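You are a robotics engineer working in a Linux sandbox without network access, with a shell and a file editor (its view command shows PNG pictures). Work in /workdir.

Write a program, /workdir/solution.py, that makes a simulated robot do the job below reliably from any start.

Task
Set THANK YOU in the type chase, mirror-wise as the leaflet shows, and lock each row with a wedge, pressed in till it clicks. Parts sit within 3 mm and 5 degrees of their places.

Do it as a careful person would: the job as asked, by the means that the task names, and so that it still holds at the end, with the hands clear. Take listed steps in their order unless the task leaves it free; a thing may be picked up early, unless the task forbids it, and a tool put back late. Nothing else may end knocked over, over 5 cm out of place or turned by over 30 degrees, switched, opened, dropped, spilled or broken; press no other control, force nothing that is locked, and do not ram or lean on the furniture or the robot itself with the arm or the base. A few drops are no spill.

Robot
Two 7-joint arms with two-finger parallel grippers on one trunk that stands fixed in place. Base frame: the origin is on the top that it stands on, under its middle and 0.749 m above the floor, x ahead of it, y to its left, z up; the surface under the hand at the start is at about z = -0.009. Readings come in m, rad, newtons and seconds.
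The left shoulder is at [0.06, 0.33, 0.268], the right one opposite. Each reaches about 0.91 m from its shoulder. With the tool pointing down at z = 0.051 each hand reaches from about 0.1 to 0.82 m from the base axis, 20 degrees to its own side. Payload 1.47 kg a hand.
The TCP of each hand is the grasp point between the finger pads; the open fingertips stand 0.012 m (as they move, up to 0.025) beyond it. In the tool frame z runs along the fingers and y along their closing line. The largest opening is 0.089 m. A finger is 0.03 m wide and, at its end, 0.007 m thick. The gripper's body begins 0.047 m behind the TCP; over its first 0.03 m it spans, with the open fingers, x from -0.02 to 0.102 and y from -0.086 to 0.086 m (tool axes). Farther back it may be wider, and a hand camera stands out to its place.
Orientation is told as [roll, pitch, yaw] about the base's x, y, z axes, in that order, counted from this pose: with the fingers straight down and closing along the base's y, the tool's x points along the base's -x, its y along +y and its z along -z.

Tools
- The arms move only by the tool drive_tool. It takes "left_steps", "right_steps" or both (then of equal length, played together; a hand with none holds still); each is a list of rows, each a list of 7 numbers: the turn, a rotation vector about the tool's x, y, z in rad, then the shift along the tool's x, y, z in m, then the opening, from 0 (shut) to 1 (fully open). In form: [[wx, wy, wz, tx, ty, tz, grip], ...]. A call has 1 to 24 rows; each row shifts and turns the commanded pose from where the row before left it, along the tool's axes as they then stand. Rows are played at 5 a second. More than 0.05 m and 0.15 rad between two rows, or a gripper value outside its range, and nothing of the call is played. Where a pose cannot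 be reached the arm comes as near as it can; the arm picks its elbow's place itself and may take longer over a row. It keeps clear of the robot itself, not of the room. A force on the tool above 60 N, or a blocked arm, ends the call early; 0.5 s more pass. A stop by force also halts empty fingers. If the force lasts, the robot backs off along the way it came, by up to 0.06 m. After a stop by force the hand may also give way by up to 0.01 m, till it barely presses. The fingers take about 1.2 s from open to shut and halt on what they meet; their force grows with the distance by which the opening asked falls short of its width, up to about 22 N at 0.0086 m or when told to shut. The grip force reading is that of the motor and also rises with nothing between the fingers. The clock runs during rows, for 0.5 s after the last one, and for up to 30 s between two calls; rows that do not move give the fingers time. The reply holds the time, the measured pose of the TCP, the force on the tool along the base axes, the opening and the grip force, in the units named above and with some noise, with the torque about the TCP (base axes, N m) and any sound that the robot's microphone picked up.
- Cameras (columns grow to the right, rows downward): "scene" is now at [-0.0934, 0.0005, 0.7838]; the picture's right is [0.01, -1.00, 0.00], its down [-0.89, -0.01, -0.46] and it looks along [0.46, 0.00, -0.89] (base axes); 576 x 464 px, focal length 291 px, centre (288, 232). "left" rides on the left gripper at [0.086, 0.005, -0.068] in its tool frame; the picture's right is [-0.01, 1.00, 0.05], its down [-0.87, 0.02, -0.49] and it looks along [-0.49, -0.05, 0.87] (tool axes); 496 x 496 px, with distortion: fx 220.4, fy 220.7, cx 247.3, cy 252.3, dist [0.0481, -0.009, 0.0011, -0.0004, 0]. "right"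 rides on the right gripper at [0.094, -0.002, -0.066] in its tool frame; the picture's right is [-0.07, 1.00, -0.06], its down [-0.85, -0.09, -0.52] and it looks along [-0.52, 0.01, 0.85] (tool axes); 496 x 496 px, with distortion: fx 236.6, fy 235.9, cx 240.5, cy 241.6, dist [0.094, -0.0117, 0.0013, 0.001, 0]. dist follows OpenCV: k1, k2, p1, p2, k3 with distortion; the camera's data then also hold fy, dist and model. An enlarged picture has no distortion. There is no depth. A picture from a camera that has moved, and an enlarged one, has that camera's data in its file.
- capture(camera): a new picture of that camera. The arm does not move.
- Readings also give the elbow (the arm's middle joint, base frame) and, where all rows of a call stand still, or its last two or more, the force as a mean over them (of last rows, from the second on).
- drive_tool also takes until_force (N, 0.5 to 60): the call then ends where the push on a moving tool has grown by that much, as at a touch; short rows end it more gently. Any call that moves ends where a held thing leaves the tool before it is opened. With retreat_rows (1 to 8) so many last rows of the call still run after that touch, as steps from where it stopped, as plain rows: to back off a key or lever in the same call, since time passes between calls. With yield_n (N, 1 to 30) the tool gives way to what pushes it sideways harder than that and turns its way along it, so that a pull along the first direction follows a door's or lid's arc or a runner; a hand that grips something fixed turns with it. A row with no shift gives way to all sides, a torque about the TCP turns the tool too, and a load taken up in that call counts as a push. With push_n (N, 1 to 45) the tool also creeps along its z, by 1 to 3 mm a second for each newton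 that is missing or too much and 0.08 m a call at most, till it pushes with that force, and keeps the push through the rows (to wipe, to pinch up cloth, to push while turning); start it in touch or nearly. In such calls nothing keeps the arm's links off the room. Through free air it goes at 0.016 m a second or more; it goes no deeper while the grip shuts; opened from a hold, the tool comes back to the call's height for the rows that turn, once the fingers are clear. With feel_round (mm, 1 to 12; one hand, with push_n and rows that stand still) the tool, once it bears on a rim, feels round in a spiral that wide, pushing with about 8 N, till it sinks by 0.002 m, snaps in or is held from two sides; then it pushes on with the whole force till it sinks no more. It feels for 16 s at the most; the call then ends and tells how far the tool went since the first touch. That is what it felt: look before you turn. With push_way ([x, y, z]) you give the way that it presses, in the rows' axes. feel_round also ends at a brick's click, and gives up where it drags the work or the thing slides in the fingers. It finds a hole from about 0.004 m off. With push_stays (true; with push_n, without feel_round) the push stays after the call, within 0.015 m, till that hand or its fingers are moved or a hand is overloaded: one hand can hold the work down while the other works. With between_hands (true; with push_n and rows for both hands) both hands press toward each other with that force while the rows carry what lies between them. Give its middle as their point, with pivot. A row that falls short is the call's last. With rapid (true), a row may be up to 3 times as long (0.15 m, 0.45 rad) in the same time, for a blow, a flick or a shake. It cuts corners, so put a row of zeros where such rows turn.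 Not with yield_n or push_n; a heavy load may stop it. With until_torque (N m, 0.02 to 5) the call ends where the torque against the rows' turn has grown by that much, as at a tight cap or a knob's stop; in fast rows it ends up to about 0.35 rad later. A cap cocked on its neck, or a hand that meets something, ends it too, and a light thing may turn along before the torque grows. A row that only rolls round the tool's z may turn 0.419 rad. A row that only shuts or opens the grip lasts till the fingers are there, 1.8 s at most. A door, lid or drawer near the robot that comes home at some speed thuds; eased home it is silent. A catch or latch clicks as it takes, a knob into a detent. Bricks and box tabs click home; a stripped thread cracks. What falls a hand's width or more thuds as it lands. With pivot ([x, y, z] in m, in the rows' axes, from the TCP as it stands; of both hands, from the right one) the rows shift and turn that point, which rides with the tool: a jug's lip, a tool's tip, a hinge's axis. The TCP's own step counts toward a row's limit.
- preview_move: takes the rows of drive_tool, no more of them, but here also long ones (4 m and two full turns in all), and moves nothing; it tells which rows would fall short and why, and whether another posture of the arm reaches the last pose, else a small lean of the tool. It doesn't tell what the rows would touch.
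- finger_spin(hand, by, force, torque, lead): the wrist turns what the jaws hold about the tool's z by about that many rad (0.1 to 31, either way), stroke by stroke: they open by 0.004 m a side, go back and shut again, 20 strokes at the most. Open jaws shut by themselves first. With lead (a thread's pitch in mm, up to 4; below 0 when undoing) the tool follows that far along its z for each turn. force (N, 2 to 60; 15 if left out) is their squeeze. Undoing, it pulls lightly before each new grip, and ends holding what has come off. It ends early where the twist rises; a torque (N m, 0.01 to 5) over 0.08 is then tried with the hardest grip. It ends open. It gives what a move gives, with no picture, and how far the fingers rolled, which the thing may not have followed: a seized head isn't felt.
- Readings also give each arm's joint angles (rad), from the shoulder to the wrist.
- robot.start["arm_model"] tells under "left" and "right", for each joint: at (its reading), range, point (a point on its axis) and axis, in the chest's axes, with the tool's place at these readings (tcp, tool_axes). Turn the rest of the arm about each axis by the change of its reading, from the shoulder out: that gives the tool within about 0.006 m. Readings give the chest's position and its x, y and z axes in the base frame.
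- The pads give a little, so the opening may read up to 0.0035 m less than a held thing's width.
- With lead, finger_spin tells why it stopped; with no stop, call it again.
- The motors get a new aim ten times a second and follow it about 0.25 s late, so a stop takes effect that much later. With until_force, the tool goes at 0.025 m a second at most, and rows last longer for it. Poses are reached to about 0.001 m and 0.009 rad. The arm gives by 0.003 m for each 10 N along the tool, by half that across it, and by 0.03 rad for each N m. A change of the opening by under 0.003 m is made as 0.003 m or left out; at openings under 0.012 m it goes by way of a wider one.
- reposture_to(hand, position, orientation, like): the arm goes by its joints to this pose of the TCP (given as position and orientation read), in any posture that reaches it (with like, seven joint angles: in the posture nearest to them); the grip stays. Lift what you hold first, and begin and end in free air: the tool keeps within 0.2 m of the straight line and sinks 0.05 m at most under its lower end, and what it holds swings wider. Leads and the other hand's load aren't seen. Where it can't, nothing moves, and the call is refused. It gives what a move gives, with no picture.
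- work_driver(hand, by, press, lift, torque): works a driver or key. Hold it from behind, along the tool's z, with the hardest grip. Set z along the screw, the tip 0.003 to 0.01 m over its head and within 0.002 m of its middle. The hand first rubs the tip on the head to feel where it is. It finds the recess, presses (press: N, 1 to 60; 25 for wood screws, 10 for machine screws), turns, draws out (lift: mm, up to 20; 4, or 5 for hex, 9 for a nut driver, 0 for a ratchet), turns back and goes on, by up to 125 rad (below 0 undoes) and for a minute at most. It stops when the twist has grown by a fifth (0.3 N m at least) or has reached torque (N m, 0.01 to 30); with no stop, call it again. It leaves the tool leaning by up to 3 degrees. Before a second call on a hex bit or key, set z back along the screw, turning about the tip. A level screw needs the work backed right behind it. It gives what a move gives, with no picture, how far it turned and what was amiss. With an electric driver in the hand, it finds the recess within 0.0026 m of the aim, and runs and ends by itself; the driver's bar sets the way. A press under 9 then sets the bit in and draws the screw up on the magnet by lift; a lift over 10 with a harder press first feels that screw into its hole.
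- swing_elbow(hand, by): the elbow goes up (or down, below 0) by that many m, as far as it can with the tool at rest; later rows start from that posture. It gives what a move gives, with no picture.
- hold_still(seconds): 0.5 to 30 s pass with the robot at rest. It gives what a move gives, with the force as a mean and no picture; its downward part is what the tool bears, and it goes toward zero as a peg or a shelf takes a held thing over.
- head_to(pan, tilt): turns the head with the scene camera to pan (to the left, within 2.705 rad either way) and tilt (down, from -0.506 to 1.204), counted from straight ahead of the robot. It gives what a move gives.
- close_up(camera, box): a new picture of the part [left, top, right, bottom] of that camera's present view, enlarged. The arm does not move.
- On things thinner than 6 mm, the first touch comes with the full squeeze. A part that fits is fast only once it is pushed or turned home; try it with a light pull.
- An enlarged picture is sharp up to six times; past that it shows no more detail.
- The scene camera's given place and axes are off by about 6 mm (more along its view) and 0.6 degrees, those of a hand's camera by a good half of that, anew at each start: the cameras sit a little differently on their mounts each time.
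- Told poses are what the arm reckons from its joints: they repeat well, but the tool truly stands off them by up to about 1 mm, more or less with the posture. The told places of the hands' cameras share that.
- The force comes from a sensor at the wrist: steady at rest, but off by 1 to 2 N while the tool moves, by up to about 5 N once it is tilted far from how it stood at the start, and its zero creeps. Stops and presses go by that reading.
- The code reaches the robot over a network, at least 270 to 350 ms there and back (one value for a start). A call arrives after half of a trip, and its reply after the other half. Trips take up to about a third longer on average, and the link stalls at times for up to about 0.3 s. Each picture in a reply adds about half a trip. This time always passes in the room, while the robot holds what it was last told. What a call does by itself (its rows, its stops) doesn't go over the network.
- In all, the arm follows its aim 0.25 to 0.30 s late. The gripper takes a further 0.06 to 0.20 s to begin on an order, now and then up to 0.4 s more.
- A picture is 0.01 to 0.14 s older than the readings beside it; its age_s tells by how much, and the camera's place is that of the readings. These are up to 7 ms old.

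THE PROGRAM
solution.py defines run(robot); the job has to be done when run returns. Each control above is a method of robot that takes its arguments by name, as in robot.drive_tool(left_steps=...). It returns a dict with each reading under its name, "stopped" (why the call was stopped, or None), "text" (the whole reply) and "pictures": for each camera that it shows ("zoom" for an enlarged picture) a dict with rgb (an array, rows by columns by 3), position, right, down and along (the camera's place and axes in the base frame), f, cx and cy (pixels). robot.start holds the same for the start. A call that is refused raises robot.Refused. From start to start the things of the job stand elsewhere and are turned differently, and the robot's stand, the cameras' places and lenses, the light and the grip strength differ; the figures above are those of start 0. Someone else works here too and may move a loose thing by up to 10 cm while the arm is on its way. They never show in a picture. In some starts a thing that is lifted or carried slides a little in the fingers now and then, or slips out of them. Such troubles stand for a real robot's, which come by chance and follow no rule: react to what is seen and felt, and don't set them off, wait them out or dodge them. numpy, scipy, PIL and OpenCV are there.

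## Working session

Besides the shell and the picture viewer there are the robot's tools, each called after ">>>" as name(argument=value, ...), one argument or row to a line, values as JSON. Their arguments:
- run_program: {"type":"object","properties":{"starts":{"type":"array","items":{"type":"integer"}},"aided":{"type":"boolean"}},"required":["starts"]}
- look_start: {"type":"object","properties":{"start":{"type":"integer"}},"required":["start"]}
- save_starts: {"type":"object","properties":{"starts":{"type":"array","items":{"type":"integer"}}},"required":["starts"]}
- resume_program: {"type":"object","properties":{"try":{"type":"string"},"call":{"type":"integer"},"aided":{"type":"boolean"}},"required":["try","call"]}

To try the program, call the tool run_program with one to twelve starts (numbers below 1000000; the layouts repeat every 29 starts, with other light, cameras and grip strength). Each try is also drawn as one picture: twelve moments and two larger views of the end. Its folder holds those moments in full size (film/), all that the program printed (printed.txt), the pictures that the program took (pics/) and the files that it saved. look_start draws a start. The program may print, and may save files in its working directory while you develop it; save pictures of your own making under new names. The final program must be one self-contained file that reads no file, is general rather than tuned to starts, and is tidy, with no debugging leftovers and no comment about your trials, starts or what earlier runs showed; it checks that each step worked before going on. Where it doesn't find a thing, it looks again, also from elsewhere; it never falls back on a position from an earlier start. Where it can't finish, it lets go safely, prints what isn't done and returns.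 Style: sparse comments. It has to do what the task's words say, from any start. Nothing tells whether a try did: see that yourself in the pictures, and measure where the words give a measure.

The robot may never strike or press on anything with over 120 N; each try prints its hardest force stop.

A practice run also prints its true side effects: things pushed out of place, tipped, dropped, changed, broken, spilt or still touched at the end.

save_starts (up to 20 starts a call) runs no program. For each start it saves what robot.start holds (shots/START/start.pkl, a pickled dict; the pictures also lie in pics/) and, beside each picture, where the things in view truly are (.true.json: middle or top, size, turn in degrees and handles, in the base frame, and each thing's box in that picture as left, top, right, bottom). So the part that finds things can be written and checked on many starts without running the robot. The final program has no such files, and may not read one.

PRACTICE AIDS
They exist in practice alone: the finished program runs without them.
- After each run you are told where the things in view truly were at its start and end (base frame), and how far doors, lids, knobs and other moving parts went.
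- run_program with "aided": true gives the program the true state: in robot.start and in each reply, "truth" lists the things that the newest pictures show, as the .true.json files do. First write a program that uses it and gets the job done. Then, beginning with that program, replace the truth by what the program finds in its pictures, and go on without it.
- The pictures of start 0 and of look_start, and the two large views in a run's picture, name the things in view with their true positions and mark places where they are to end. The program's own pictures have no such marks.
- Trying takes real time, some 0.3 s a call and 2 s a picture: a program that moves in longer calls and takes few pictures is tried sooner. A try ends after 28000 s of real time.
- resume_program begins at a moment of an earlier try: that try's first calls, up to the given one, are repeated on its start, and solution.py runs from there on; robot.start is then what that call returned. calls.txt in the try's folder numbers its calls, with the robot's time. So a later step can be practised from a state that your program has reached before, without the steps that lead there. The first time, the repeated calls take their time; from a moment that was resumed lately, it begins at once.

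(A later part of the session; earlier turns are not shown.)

```bash
cd /workdir && ls && cat build.sh && wc -l src/*.py dev/*.py && cat src/a_head.py src/b_shapes.py
```

```text
base.py
build.sh
dev
dv.py
lib.py
mont.py
pics
runs
shots
solution.py
src
start0
t_survey.py
#!/bin/bash
cd /workdir; cat src/*.py > lib.py; cat lib.py "$@" > solution.py
   89 src/a_head.py
  137 src/b_shapes.py
  188 src/c_vision.py
  173 src/d_find.py
  223 src/e_arm.py
   41 dev/exp1.py
   26 dev/log.py
  877 total
"""Sets THANK YOU mirror-wise in the type chase and locks each row with a wedge."""
import functools
import itertools

import cv2
import numpy as np
from scipy import ndimage
from scipy.spatial.transform import Rotation

MM = 0.001
EX, EY, EZ = np.eye(3)
DOWN = np.diag([-1.0, 1.0, -1.0])
SIDE = {"left": 1, "right": -1}
OTHER = {"left": "right", "right": "left"}


class Trouble(Exception):
    """A step did not work out; the caller looks again and retries."""


# ---------------------------------------------------------------- geometry

def rot(w):
    return cv2.Rodrigues(np.asarray(w, float))[0]


def rotvec(R):
    return Rotation.from_matrix(R).as_rotvec()


def unit(v):
    v = np.asarray(v, float)
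    return v / (np.linalg.norm(v, axis=-1, keepdims=True) + 1e-12)


def wrap(a):
    return (a + np.pi) % (2 * np.pi) - np.pi


def swing(a, b):
    """The shortest rotation vector that takes direction a to direction b."""
    axis = np.cross(a, b)
    return unit(axis) * np.arctan2(np.linalg.norm(axis), np.dot(a, b))


class Pose:
    def __init__(self, p=(0, 0, 0), R=np.eye(3)):
        self.p, self.R = np.array(p, float), np.array(R, float)

    def __mul__(self, other):
        return Pose(self(other.p), self.R @ other.R)

    def __call__(self, points):
        return np.asarray(points, float) @ self.R.T + self.p

    def local(self, points):
        return (np.asarray(points, float) - self.p) @ self.R

    def inv(self):
        return Pose(-self.p @ self.R, self.R.T)

    def moved(self, shift=(0, 0, 0), turn=(0, 0, 0)):
        return Pose(self.p + shift, rot(turn) @ self.R)

    def turned_about(self, point, turn):
        return Pose(point + rot(turn) @ (self.p - point), rot(turn) @ self.R)

    @property
    def yaw(self):
        return np.arctan2(self.R[1, 0], self.R[0, 0])


class Box:
    def __init__(self, pose, half):
        self.pose, self.half = pose, np.array(half, float)

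    def distance(self, points):
        d = np.abs(self.pose.local(points)) - self.half
        return np.linalg.norm(np.maximum(d, 0), axis=-1) + np.minimum(d.max(-1), 0)

    def corners(self):
        return self.pose(np.array(list(itertools.product((-1, 1), repeat=3))) * self.half)

    def hides(self, points, eye):
        start = self.pose.local(points)
        ray = self.pose.local(eye) - start + 1e-12
        a, b = (-self.half - start) / ray, (self.half - start) / ray
        enter, leave = np.minimum(a, b).max(-1), np.maximum(a, b).min(-1)
        return (enter < leave) & (leave > 0) & (enter < 1)


# ---------------------------------------------------------------- the things (mm, before scaling)

ROWS = ("THANK", "YOU")
WEDGE = "wedge"
WIDTH = dict(T=26, H=27.5, A=32, N=29, K=30.5, Y=33.5, O=25, U=24, wedge=14)
LENGTH, BODY, RELIEF, BEVEL = 34.0, 20.5, 2.9, 0.15
WEDGE_HEIGHT, TAPER_HEIGHT, TAPER_FOOT = 20.0, 7.4, 9.0
CHASE = (204.0, 128.0, 16.0)
SLOTS = ((-81.25, 80.47, 27.95), (-49.65, 48.75, -27.95))  # left end, right end, middle line
SLOT_WIDTH, SLOT_DEPTH = 35.0, 10.0
LEAFLET = (420.0, 193.0, 265.0)
EITHER_WAY = ("H", "N", "O", WEDGE)


def mirrored(half):
    return half + [(-x, y) for x, y in half[::-1] if x]


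def arc(radius, y, start, end):
    return [(radius * np.cos(a), y + radius * np.sin(a)) for a in np.radians(np.linspace(start, end, 10))]


# Outlines with the raised face on their left.
GLYPHS = {
    "T": [mirrored([(3.1, -15), (3.1, 8.8), (11.5, 8.8), (11.5, 15)])],
    "H": [mirrored([(6.05, -3.1), (6.05, -15), (12.25, -15), (12.25, 15), (6.05, 15), (6.05, 3.1)])],
    "A": [mirrored([(5.9, -9.1), (8, -15), (14.5, -15), (4, 15)]), [(0, 7.6), (3.7, -3), (-3.7, -3)]],
    "N": [[(-13, 15), (-13, -15), (-5.6, -15), (6.8, 5), (6.8, -15), (13, -15), (13, 15), (5.6, 15), (-6.8, -5),
           (-6.8, 15)]],
    "K": [[(-13.75, 15), (-0.9, 3.1), (-13.75, -15), (-6.1, -15), (3.7, -1.2), (7.55, -4.7), (7.55, -15),
           (13.75, -15), (13.75, 15), (7.55, 15), (7.55, 3.6), (-4.8, 15)]],
    "Y": [mirrored([(3.1, -15), (3.1, -2.2), (15.25, 15), (7.6, 15), (0, 4.4)])],
    "O": [arc(11, 4, 0, 180) + arc(11, -4, 180, 360), arc(4.8, 4, 180, 0) + arc(4.8, -4, 360, 180)],
    "U": [[(-10.5, 15)] + arc(10.5, -4.5, 180, 360) + [(10.5, 15), (4.6, 15)] + arc(4.5, -4.3, 360, 180)
          + [(-4.6, 15)]],
}


def sides(ring):
    ring = np.array(ring, float)
    return zip(ring, np.roll(ring, -1, axis=0))


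@functools.cache
def glyph_mask(letter):
    mask = np.zeros((200, 200), np.uint8)
    return cv2.fillPoly(mask, [np.round((np.array(r) * 4 + 100) * 16).astype(np.int32) for r in GLYPHS[letter]],
                        1, shift=4)


def on_glyph(letter, xy):
    i = np.clip(np.round(xy * 4 + 100), 0, 199).astype(int)
    return glyph_mask(letter)[i[..., 1], i[..., 0]] > 0


class Shape:
    """Points along a thing's edges, with the faces that must be turned to a camera for each to show."""

    def __init__(self, kind, scale):
        self.kind, self.scale, self.edges = kind, scale, []
        self.spacing = {"chase": 2.5, "leaflet": 6.0}.get(kind, 1.3)
        if kind == "chase":
            self.build_chase()
        elif kind == "leaflet":
            w, d, h = LEAFLET
            foot = [(-w / 2, d / 5, h / 5), (-w / 2, 0, 0), (w / 2, 0, 0), (w / 2, d / 5, h / 5)]
            for a, b in itertools.pairwise(foot):
                self.edge(a, b, EZ, EZ)
        elif kind == WEDGE:
            w, h = WIDTH[kind] / 2, WEDGE_HEIGHT / 2
            self.prism(mirrored([(TAPER_FOOT / 2, -h), (w, TAPER_HEIGHT - h), (w, h)]))
            self.half = np.array([w, LENGTH / 2, h]) * scale * MM
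        else:
            self.build_block()
        points, self.along, self.face1, self.face2, self.lighter, both = map(np.array, zip(*self.edges))
        self.points, self.both = points * scale * MM, both.astype(bool)

    def edge(self, a, b, face1, face2, lighter=(0, 0, 0), both=False):
        a, b = np.array(a, float), np.array(b, float)
        n = max(1, round(np.linalg.norm(b - a) / self.spacing))
        self.edges += [(a + (b - a) * (i + 0.5) / n, unit(b - a), face1, face2, lighter, both) for i in range(n)]

    def prism(self, section):
        ring = [(x - BEVEL * np.sign(x), 0, z - BEVEL * np.sign(z)) for x, z in section]
        normals = [np.cross(EY, unit(b - a)) for a, b in sides(ring)]
        end = EY * (LENGTH / 2 - BEVEL)
        for i, (a, b) in enumerate(sides(ring)):
            self.edge(a + end, b + end, normals[i], EY)
            self.edge(a - end, b - end, normals[i], -EY)
            if normals[i] @ normals[i - 1] < 0.9:
                self.edge(a - end, a + end, normals[i], normals[i - 1])
            else:
                self.edge(a - end, a + end, normals[i], -normals[i - 1], both=True)
                self.edge(a - end, a + end, -normals[i], normals[i - 1], both=True)

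    def build_block(self):
        w, h = WIDTH[self.kind] / 2, (BODY + RELIEF) / 2
        self.half = np.array([w, LENGTH / 2, h]) * self.scale * MM
        self.prism(mirrored([(w, -h), (w, h - RELIEF)]))
        for ring in GLYPHS[self.kind]:
            for a, b in sides([(x, y, h) for x, y in ring]):
                out = np.cross(unit(b - a), EZ)
                self.edge(a, b, EZ, -out, out, True)
                self.edge(a - RELIEF * EZ, b - RELIEF * EZ, EZ, out, out, True)

    def build_chase(self):
        x, y = CHASE[0] / 2, CHASE[1] / 2
        for a, b in sides([(-x, -y, 0), (x, -y, 0), (x, y, 0), (-x, y, 0)]):
            self.edge(a, b, EZ, EZ)
        for left, right, middle in SLOTS:
            low, high = middle - SLOT_WIDTH / 2, middle + SLOT_WIDTH / 2
            for a, b in sides([(left, low, 0), (right, low, 0), (right, high, 0), (left, high, 0)]):
                inward = np.cross(EZ, unit(b - a))
                self.edge(a, b, EZ, -inward, inward, True)
                self.edge(a, b, EZ, inward - 0.15 * EZ, -inward, True)
                self.edge(a - SLOT_DEPTH * EZ, b - SLOT_DEPTH * EZ, EZ, inward, inward, True)

    def visible(self, pose, eye, covers=()):
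        ray = pose.local(eye) - self.points
        a, b = (ray * self.face1).sum(1) > 0, (ray * self.face2).sum(1) > 0
        seen = np.where(self.both, a & b, a | b)
        if self.kind in GLYPHS:
            rise = (self.half[2] - self.points[:, 2]) / np.maximum(ray[:, 2], 1e-6)
            for share in (0.5, 1.0):
                xy = (self.points + ray * rise[:, None] * share + self.lighter * 0.4 * MM)[:, :2]
                seen &= ~((rise > 1e-6) & on_glyph(self.kind, xy / (self.scale * MM)))
        world = pose(self.points)
        for box in covers:
            seen &= ~box.hides(world, eye)
        return seen


@functools.cache
def shape_of(kind, scale=1.0):
    return Shape(kind, scale)
```

```bash
cd /workdir && cat src/c_vision.py src/d_find.py
```

```text
# ---------------------------------------------------------------- pictures

OPPONENT = np.array([[1 / 3, 1, 0.5], [1 / 3, -1, 0.5], [1 / 3, 0, -1]], np.float32)


def camera_pose(picture):
    u, _, v = np.linalg.svd(np.stack([picture[k] for k in ("right", "down", "along")], 1))
    return Pose(picture["position"], u @ v)


def sample(image, uv):
    flat = np.ascontiguousarray(uv, np.float32).reshape(len(uv), -1, 2)
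    out = cv2.remap(image, flat, None, cv2.INTER_LINEAR, borderMode=cv2.BORDER_REPLICATE)
    return out.reshape(uv.shape[:-1] + image.shape[2:])


class View:
    """A picture without distortion, and where it was taken from."""

    def __init__(self, rgb, pose, f, centre, valid=None):
        self.rgb, self.pose, self.f, self.centre = rgb, pose, f, np.array(centre, float)
        self.valid = np.ones(rgb.shape[:2], bool) if valid is None else valid
        self.log = np.log(rgb.astype(np.float32) + 12)
        self.cache = {}

    def project(self, points):
        d = self.pose.local(points)
        return d[..., :2] / np.maximum(d[..., 2:], 1e-3) * self.f + self.centre

    def rays(self, uv):
        xy = (np.asarray(uv, float) - self.centre) / self.f
        return np.concatenate([xy, np.ones_like(xy[..., :1])], -1) @ self.pose.R.T

    def ground(self, uv, z):
        ray = self.rays(uv)
        return self.pose.p + ray * (z - self.pose.p[2]) / ray[..., 2:]

    def pixel(self, point):
        return max(self.pose.local(point)[2], 0.02) / self.f

    def shows(self, uv, margin=3):
        size = np.array(self.rgb.shape[1::-1])
        i = np.clip(uv, 0, size - 1).astype(int)
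        return ((uv >= margin) & (uv < size - 1 - margin)).all(-1) & self.valid[i[..., 1], i[..., 0]]

    def smooth(self, sigma):
        sigma = max(0.8, round(sigma * 2) / 2)
        if sigma not in self.cache:
            self.cache[sigma] = cv2.GaussianBlur(self.log @ OPPONENT, (0, 0), sigma)
        return self.cache[sigma]

    def edges(self, sigma):
        """Edge direction as (cos 2a, sin 2a), fading to zero where there is only grain."""
        key = ("edges", round(sigma * 2))
        if key not in self.cache:
            gx, gy = (cv2.Scharr(self.smooth(sigma), -1, *d) / 32 for d in ((1, 0), (0, 1)))
            xx, yy, xy = (gx * gx).sum(-1), (gy * gy).sum(-1), (gx * gy).sum(-1)
            floor = max(5 * np.percentile((xx + yy)[self.valid][::7], 40), (0.018 / max(sigma, 0.8)) ** 2)
            self.cache[key] = np.dstack([xx - yy, 2 * xy]) / (xx + yy + np.float32(floor))[..., None]
        return self.cache[key]

    def trace(self, shape, pose, covers=()):
        """The shown edge points: in the room, in the picture, their normals there, and their lighter side."""
        points = pose(shape.points)
        uv = self.project(points)
        keep = shape.visible(pose, self.pose.p, covers) & self.shows(uv)
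        points, uv = points[keep], uv[keep]
        normal = unit(self.project(points + shape.along[keep] @ pose.R.T * 1e-4) - uv)[:, ::-1] * (1, -1)
        lighter = self.project(points + shape.lighter[keep] @ pose.R.T * 1e-4) - uv
        return points, uv, normal, np.sign(np.round((lighter * normal).sum(1), 9))

    def measure(self, shape, pose, reach, covers=()):
        """Searches across each edge point for the picture's edge. Offsets are in pixels."""
        points, uv, normal, lighter = self.trace(shape, pose, covers)
        if len(points) < 12:
            return None
        step = max(0.5, reach / self.pixel(points.mean(0)) / 7)
        k = np.arange(-9, 10)
        profile = sample(self.smooth(step * 0.7), uv[:, None] + normal[:, None] * (k * step)[:, None])
        slope = profile[:, 2:] - profile[:, :-2]
        strength = np.linalg.norm(slope, axis=-1)
        signed = slope @ np.float32([1, 0, 0] if shape.kind == "chase" else [0.7, 0.4, 0.8]) * lighter[:, None]
        strength = np.where(lighter[:, None] == 0, strength, np.maximum(signed, 0))
        inner = strength[:, 1:-1]
        peaks = inner * (inner >= strength[:, :-2]) * (inner >= strength[:, 2:])
        best = (np.sqrt(peaks) * np.exp(-0.5 * (k[2:-2] / 6) ** 2)).argmax(1)
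        rows = np.arange(len(best))
        a, b, c = (strength[rows, best + i] for i in range(3))
        offset = (k[2:-2][best] + np.clip(0.5 * (a - c) / (a - 2 * b + c - 1e-9), -1, 1)) * step
        peak = peaks[rows, best]
        return points, uv, normal, offset, peak ** 2 / (peak ** 2 + 0.04 ** 2), step

    def gradient(self, points, normal):
        """How the picture of each point moves along its normal as the point moves."""
        d = self.pose.local(points)
        g = np.column_stack([normal, -(normal * d[:, :2]).sum(1) / d[:, 2]]) * self.f / d[:, 2:]
        return g @ self.pose.R.T

    def support(self, shape, pose, covers=()):
        """How well the picture bears a pose out: near 1 for a match, near 0 for none."""
        points, uv, normal, _ = self.trace(shape, pose, covers)
        if len(points) < 25:
            return 0.0
        sigma = float(np.clip(0.2 * MM / self.pixel(points.mean(0)), 0.8, 1.5))
        field = sample(self.edges(sigma), uv[:, None] + normal[:, None] * sigma * np.array([[-1], [0], [1]]))
        wanted = np.column_stack([normal[:, 0] ** 2 - normal[:, 1] ** 2, 2 * normal[:, 0] * normal[:, 1]])
        agree = (field * wanted[:, None]).sum(-1)
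        return float(np.maximum(3 * agree - 2 * np.linalg.norm(field, axis=-1), 0).max(1).mean())


def overhead(views, low, high, z, pixel):
    """The views of one standpoint, redrawn as if the camera looked straight down."""
    eye = views[0].pose.p
    size = np.round((np.array(high) - low) / pixel).astype(int)
    f, centre = (eye[2] - z) / pixel, np.array([high[1] - eye[1], high[0] - eye[0]]) / pixel
    pose = Pose(eye, np.stack([-EY, -EX, -EZ], 1))
    v, u = np.indices(size)
    points = np.dstack([high[0] - v * pixel, high[1] - u * pixel, np.full(size, z)])
    rgb, valid = None, np.zeros(size, bool)
    for view in views:
        uv = view.project(points)
        shown = view.shows(uv, 1)
        if not shown.any():
            continue
        shrink = pixel / view.pixel(points[shown].mean(0))
        drawn = sample(cv2.GaussianBlur(view.rgb, (0, 0), 0.35 * shrink) if shrink > 1.3 else view.rgb, uv)
        rgb = drawn if rgb is None else np.where(shown[..., None], drawn, rgb)
        valid |= shown
    if rgb is None:
        raise Trouble("the place is out of the picture")
    return View(rgb, pose, f, centre, valid)


# How far a fit may stray from its first guess: shifts in m, then turns in rad, along the base axes.
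FREE = np.array([0.01, 0.01, 0.01, 0.3, 0.3, 0.3])
FLAT = np.array([0.01, 0.01, 0.01, 1e-5, 1e-5, 0.3])
SLIDING = np.array([0.01, 0.01, 1e-6, 1e-5, 1e-5, 0.3])


def refine(shape, guess, views, reach=2.5 * MM, freedom=FREE, covers=()):
    """Fits a pose to the edges in the views. Gives the pose and its support."""
    pose = guess
    for share in (1, 1, 0.6, 0.6, 0.35, 0.2):
        found = [(v, m) for v in views if (m := v.measure(shape, pose, reach * share, covers)) is not None]
        if not found:
            return guess, 0.0
        rows, offsets, weights = [], [], []
        for view, (points, _, normal, offset, weight, step) in found:
            g = view.gradient(points, normal)
            rows.append(np.hstack([g, np.cross(points - pose.p, g)]) / (2 * step))
            offsets.append(offset / (2 * step))
            weights.append(weight)
        J, offset, weight = np.vstack(rows) * freedom, np.concatenate(offsets), np.concatenate(weights)
        strayed = np.r_[pose.p - guess.p, rotvec(pose.R @ guess.R.T)] / freedom
        change = np.zeros(6)
        for softness in (6, 2, 1, 1):
            w = 0.3 * weight / (1 + (offset - J @ change) ** 2 / softness) ** 2
            change = np.linalg.solve((J.T * w) @ J + np.eye(6), (J.T * w) @ offset - strayed)
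        pose = pose.moved(*np.split(change * freedom, 2))
    return pose, float(np.mean([v.support(shape, pose, covers) for v, _ in found]))


def sweep(shape, view, poses, span, step, covers=(), keep=3):
    """Slides each pose over a level grid and gives those that meet the picture's edges best."""
    pixel = view.pixel(poses[0].p)
    key = ("sweep", round(2 * step / pixel))
    if key not in view.cache:
        field = view.edges(float(np.clip(0.3 * step / pixel, 0.8, 2)))
        view.cache[key] = cv2.GaussianBlur(field, (0, 0), 0.55 * step / pixel)
    ticks = np.arange(-round(span / step), round(span / step) + 1) * step
    shifts = np.array([(x, y, 0) for x in ticks for y in ticks])
    results = []
    for pose in poses:
        _, uv, normal, _ = view.trace(shape, pose, covers)
        if len(uv) < 20:
            continue
        uv, normal = uv[::2].astype(np.float32), normal[::2]
        moves = (view.project(pose.p + shifts) - view.project(pose.p)).astype(np.float32)
        wanted = np.float32([normal[:, 0] ** 2 - normal[:, 1] ** 2, 2 * normal[:, 0] * normal[:, 1]]).T
        score = sample(view.cache[key], moves[:, None] + uv).reshape(len(moves), -1) @ wanted.ravel() / (len(uv) + 8)
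        results.append((score.max(), pose.moved(shifts[score.argmax()])))
    return [pose for _, pose in sorted(results, key=lambda r: -r[0])[:keep]]


def best_fit(shape, guesses, views, **options):
    return max((refine(shape, g, views, **options) for g in guesses), key=lambda r: r[1], default=(None, 0.0))


# ---------------------------------------------------------------- finding things

WORK_LOW, WORK_HIGH = np.array([0.04, -0.54]), np.array([0.64, 0.46])
FACES = [rot(w) for w in (0 * EX, EY * np.pi / 2, -EY * np.pi / 2, EX * np.pi / 2, -EX * np.pi / 2, EX * np.pi)]
ANGLES = np.radians(np.arange(0, 360, 5))
POLAR = np.linspace(0.15, 2.5, 14)[:, None, None] * np.stack([np.cos(ANGLES), np.sin(ANGLES)], -1)


def disc(radius):
    return cv2.getStructuringElement(cv2.MORPH_ELLIPSE, (2 * round(radius) + 1,) * 2)


def peaks_of(image, apart, least):
    v, u = np.nonzero((image >= ndimage.maximum_filter(image, 2 * round(apart) + 1)) & (image > least))
    return np.column_stack([u, v])[np.argsort(-image[v, u])]


def colour_at(view, points):
    return np.median(sample(view.smooth(1), view.project(np.reshape(points, (1, -1, 3))))[0], axis=0)


def covered(view, points, grow=0):
    hull = cv2.convexHull(np.round(view.project(points)).astype(np.int32))
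    mask = cv2.fillConvexPoly(np.zeros(view.valid.shape, np.uint8), hull, 1)
    return cv2.dilate(mask, disc(grow)) > 0


def chase_box(pose, scale):
    half = np.array(CHASE) / 2 * scale * MM
    return Box(pose.moved(-half[2] * EZ), half)


def find_chase(top, white, z, scales):
    """Gives the chase's pose at height z, its scale and its support."""
    colour = top.smooth(1.5) - white
    grey = (np.linalg.norm(colour[..., 1:], axis=-1) < 0.16) & (colour[..., 0] < -0.3) & top.valid
    pixel = top.pixel(EZ * z)
    best = (None, 1.0, 0.0)
    near, far = (cv2.GaussianBlur(np.float32(grey), (0, 0), r / pixel) for r in (0.05, 0.11))
    inside = ndimage.distance_transform_edt(np.pad(top.valid, 1))[1:-1, 1:-1] * pixel > 0.08
    for uv in peaks_of((near - 0.7 * far) * inside, 0.03 / pixel, 0.08)[:8]:
        for scale in scales:
            shape = shape_of("chase", scale)
            poses = [Pose(top.ground(uv, z), rot(EZ * a)) for a in np.radians(np.arange(0, 360, 3))]
            pose, _ = best_fit(shape, sweep(shape, top, poses, 0.04, 0.005, keep=2), [top], reach=8 * MM, freedom=FLAT)
            if pose is None:
                continue
            pose, support = refine(shape, pose, [top], 3 * MM, FLAT)
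            support *= top.shows(top.project(pose(shape.points))).mean()
            if support > best[2]:
                ratio = (top.pose.p[2] - z) / (top.pose.p[2] - pose.p[2])
                best = (Pose(top.ground(top.project(pose.p), z), pose.R), scale * ratio, support)
        if best[2] > 0.7:
            break
    return best


def bare_top(top, white, chase):
    """The part of the picture that shows the wooden work top and the flat things on it."""
    colour = top.smooth(1.5) - white
    on_chase = covered(top, chase.corners(), 3)
    wood = np.uint8((colour[..., 1] + colour[..., 2] > 0.17) & top.valid | on_chase)
    labels, _ = ndimage.label(cv2.morphologyEx(wood, cv2.MORPH_OPEN, disc(3)))
    others, _ = ndimage.label(labels != np.bincount(labels[on_chase]).argmax())
    small = np.bincount(others.ravel()) * top.pixel(chase.pose.p) ** 2 < 0.004
    return cv2.morphologyEx(np.uint8((others == 0) | small[others]), cv2.MORPH_CLOSE, disc(8)) > 0


def find_leaflet(top, bare, z):
    outline = View(np.uint8(np.dstack([bare * 150 + 50] * 3)), top.pose, top.f, top.centre)
    shape = shape_of("leaflet")
    poses = [Pose((x, y, z), rot(EZ * a)) for x in (0.38, 0.5, 0.62) for y in np.arange(-0.3, 0.31, 0.12)
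             for a in np.radians(np.arange(-130, -49, 2))]
    pose, support = best_fit(shape, sweep(shape, outline, poses, 0.06, 0.008), [outline], reach=15 * MM,
                             freedom=SLIDING)
    return pose if support > 0.35 else None


def whitened(points):
    middle = points.mean(0)
    spread, axes = np.linalg.eigh(np.cov(points.T))
    return middle, axes * np.sqrt(np.maximum(spread, 1e-12)) @ axes.T


@functools.cache
def glyph_signature(letter):
    middle, root = whitened((np.argwhere(glyph_mask(letter))[:, ::-1] - 100) / 4)
    pattern = ndimage.gaussian_filter(on_glyph(letter, middle + POLAR @ root) * 1.0, 0.7, mode=("nearest", "wrap"))
    return middle, root, np.stack([np.roll(pattern, i, 1) for i in range(len(ANGLES))])


def read_glyph(top, blob, z, scale):
    """Matches a dark blob to the letters under any slant. Gives (letter, pose) guesses."""
    flip = np.array([1, -1])
    centre, root = whitened(np.argwhere(blob)[:, ::-1] * flip)
    pattern = sample(np.float32(blob), (centre + POLAR @ root) * flip)
    pattern = ndimage.gaussian_filter(pattern, 0.7, mode=("nearest", "wrap"))
    misfit = {k: ((glyph_signature(k)[2] - pattern) ** 2).mean((1, 2)) for k in GLYPHS}
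    point = top.ground(centre * flip, z)
    ray = unit(point - top.pose.p)
    for letter in sorted(GLYPHS, key=lambda k: misfit[k].min())[:2]:
        cost = misfit[letter]
        middle, own, _ = glyph_signature(letter)
        dips = np.nonzero((cost <= np.roll(cost, 1)) & (cost < np.roll(cost, -1))
                          & (cost < min(0.085, min(m.min() for m in misfit.values()) + 0.025)))[0]
        if letter == "O" and len(dips):
            dips = np.arange(0, 36, 3)
        for angle in ANGLES[dips[dips < 36] if letter in EITHER_WAY else dips]:
            across, up = root @ rot(EZ * angle)[:2, :2] @ np.linalg.inv(own)
            level = np.outer(EX, up) - np.outer(EY, across)
            u, s, vt = np.linalg.svd(level - np.outer(ray, ray @ level), full_matrices=False)
            slant = np.outer(ray, vt[1]) * np.sqrt(1 - (s[1] / s[0]) ** 2)
            for axes in (level, u * s / s[0] @ vt + slant, u * s / s[0] @ vt - slant):
                a, _, b = np.linalg.svd(axes, full_matrices=False)
                R = np.column_stack([a @ b, np.cross(*(a @ b).T)])
                if R[2, 2] > -0.3:
                    yield letter, Pose(point - R @ np.r_[middle, BODY / 2] * scale * MM, R)


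def find_letters(top, allowed, z, scale, views=None):
    """Blocks whose raised letter shows at about height z, as (support, letter, pose)."""
    pixel = top.pixel(EZ * z)
    warmth = cv2.GaussianBlur(top.log @ np.float32([2.5, 0, -1.5]), (0, 0), 0.5 * MM / pixel)
    ink = cv2.morphologyEx(warmth, cv2.MORPH_BLACKHAT, disc(8 * MM / pixel))
    deepest = cv2.dilate(cv2.erode(ink, disc(1.5 * MM / pixel)), disc(7 * MM / pixel))
    found, taken = [], ~allowed
    for share in (0.55, 0.72):
        mask = np.uint8(ink > np.maximum(0.35, share * deepest))
        labels, _ = ndimage.label(cv2.morphologyEx(mask, cv2.MORPH_OPEN, disc(1.2 * MM / pixel)))
        areas = np.bincount(labels.ravel()) * (pixel / scale / MM) ** 2
        for label in np.nonzero((areas > 90) & (areas < 850))[0]:
            blob = labels == label
            if taken[blob].mean() > 0.5:
                continue
            guesses = [(k, g) for k, pose in read_glyph(top, blob, z, scale)
                       for g in sweep(shape_of(k, scale), top, [pose], 1.5 * MM, 1.5 * MM)]
            freedom = FREE * (1, 1, 1 if views else 0.05, 1, 1, 1)
            fits = [(*refine(shape_of(k, scale), g, views or [top], 3 * MM, freedom), k) for k, g in guesses]
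            if fits:
                pose, _, letter = max(fits, key=lambda f: f[1])
                pose, support = refine(shape_of(letter, scale), pose, views or [top], 2 * MM, freedom)
                if support > 0.55:
                    found.append((support, letter, pose))
                    taken = taken | blob
    return found


def lumps(top, allowed, z):
    """Places with edges in several directions, as a small thing has."""
    pixel = top.pixel(EZ * z)
    field = top.edges(1.0) * (allowed & (cv2.erode(np.uint8(top.valid), disc(3)) > 0))[..., None]
    size = np.linalg.norm(field, axis=-1)
    spread = cv2.GaussianBlur(np.dstack([size, field]) * size[..., None], (0, 0), 11 * MM / pixel)
    mixed = spread[..., 0] - np.linalg.norm(spread[..., 1:], axis=-1)
    return [top.ground(uv, z) for uv in peaks_of(mixed * allowed, 8 * MM / pixel, 25 * pixel)]


def resting_fit(shape, top, point, faces, views, covers=(), span=14 * MM, freedom=FREE):
    """The best fit of a shape that lies on one of the faces near a point."""
    guesses = []
    for face in faces:
        poses = [Pose(point, rot(EZ * a) @ face) for a in ANGLES[::2]]
        guesses += sweep(shape, top, poses, span, 2 * MM, covers, keep=4)
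    pose, _ = best_fit(shape, guesses, views, reach=3.5 * MM, freedom=freedom, covers=covers)
    return (None, 0.0) if pose is None else refine(shape, pose, views, 2 * MM, freedom, covers)


def is_brass(view, pose, white):
    spots = np.array(list(itertools.product((-3, 0, 3), (-10, -5, 0, 5, 10), (-5, 0, 5)))) * MM
    _, red, yellow = colour_at(view, pose(spots)) - white
    return yellow > 0.4 and yellow - red > 0.26
```

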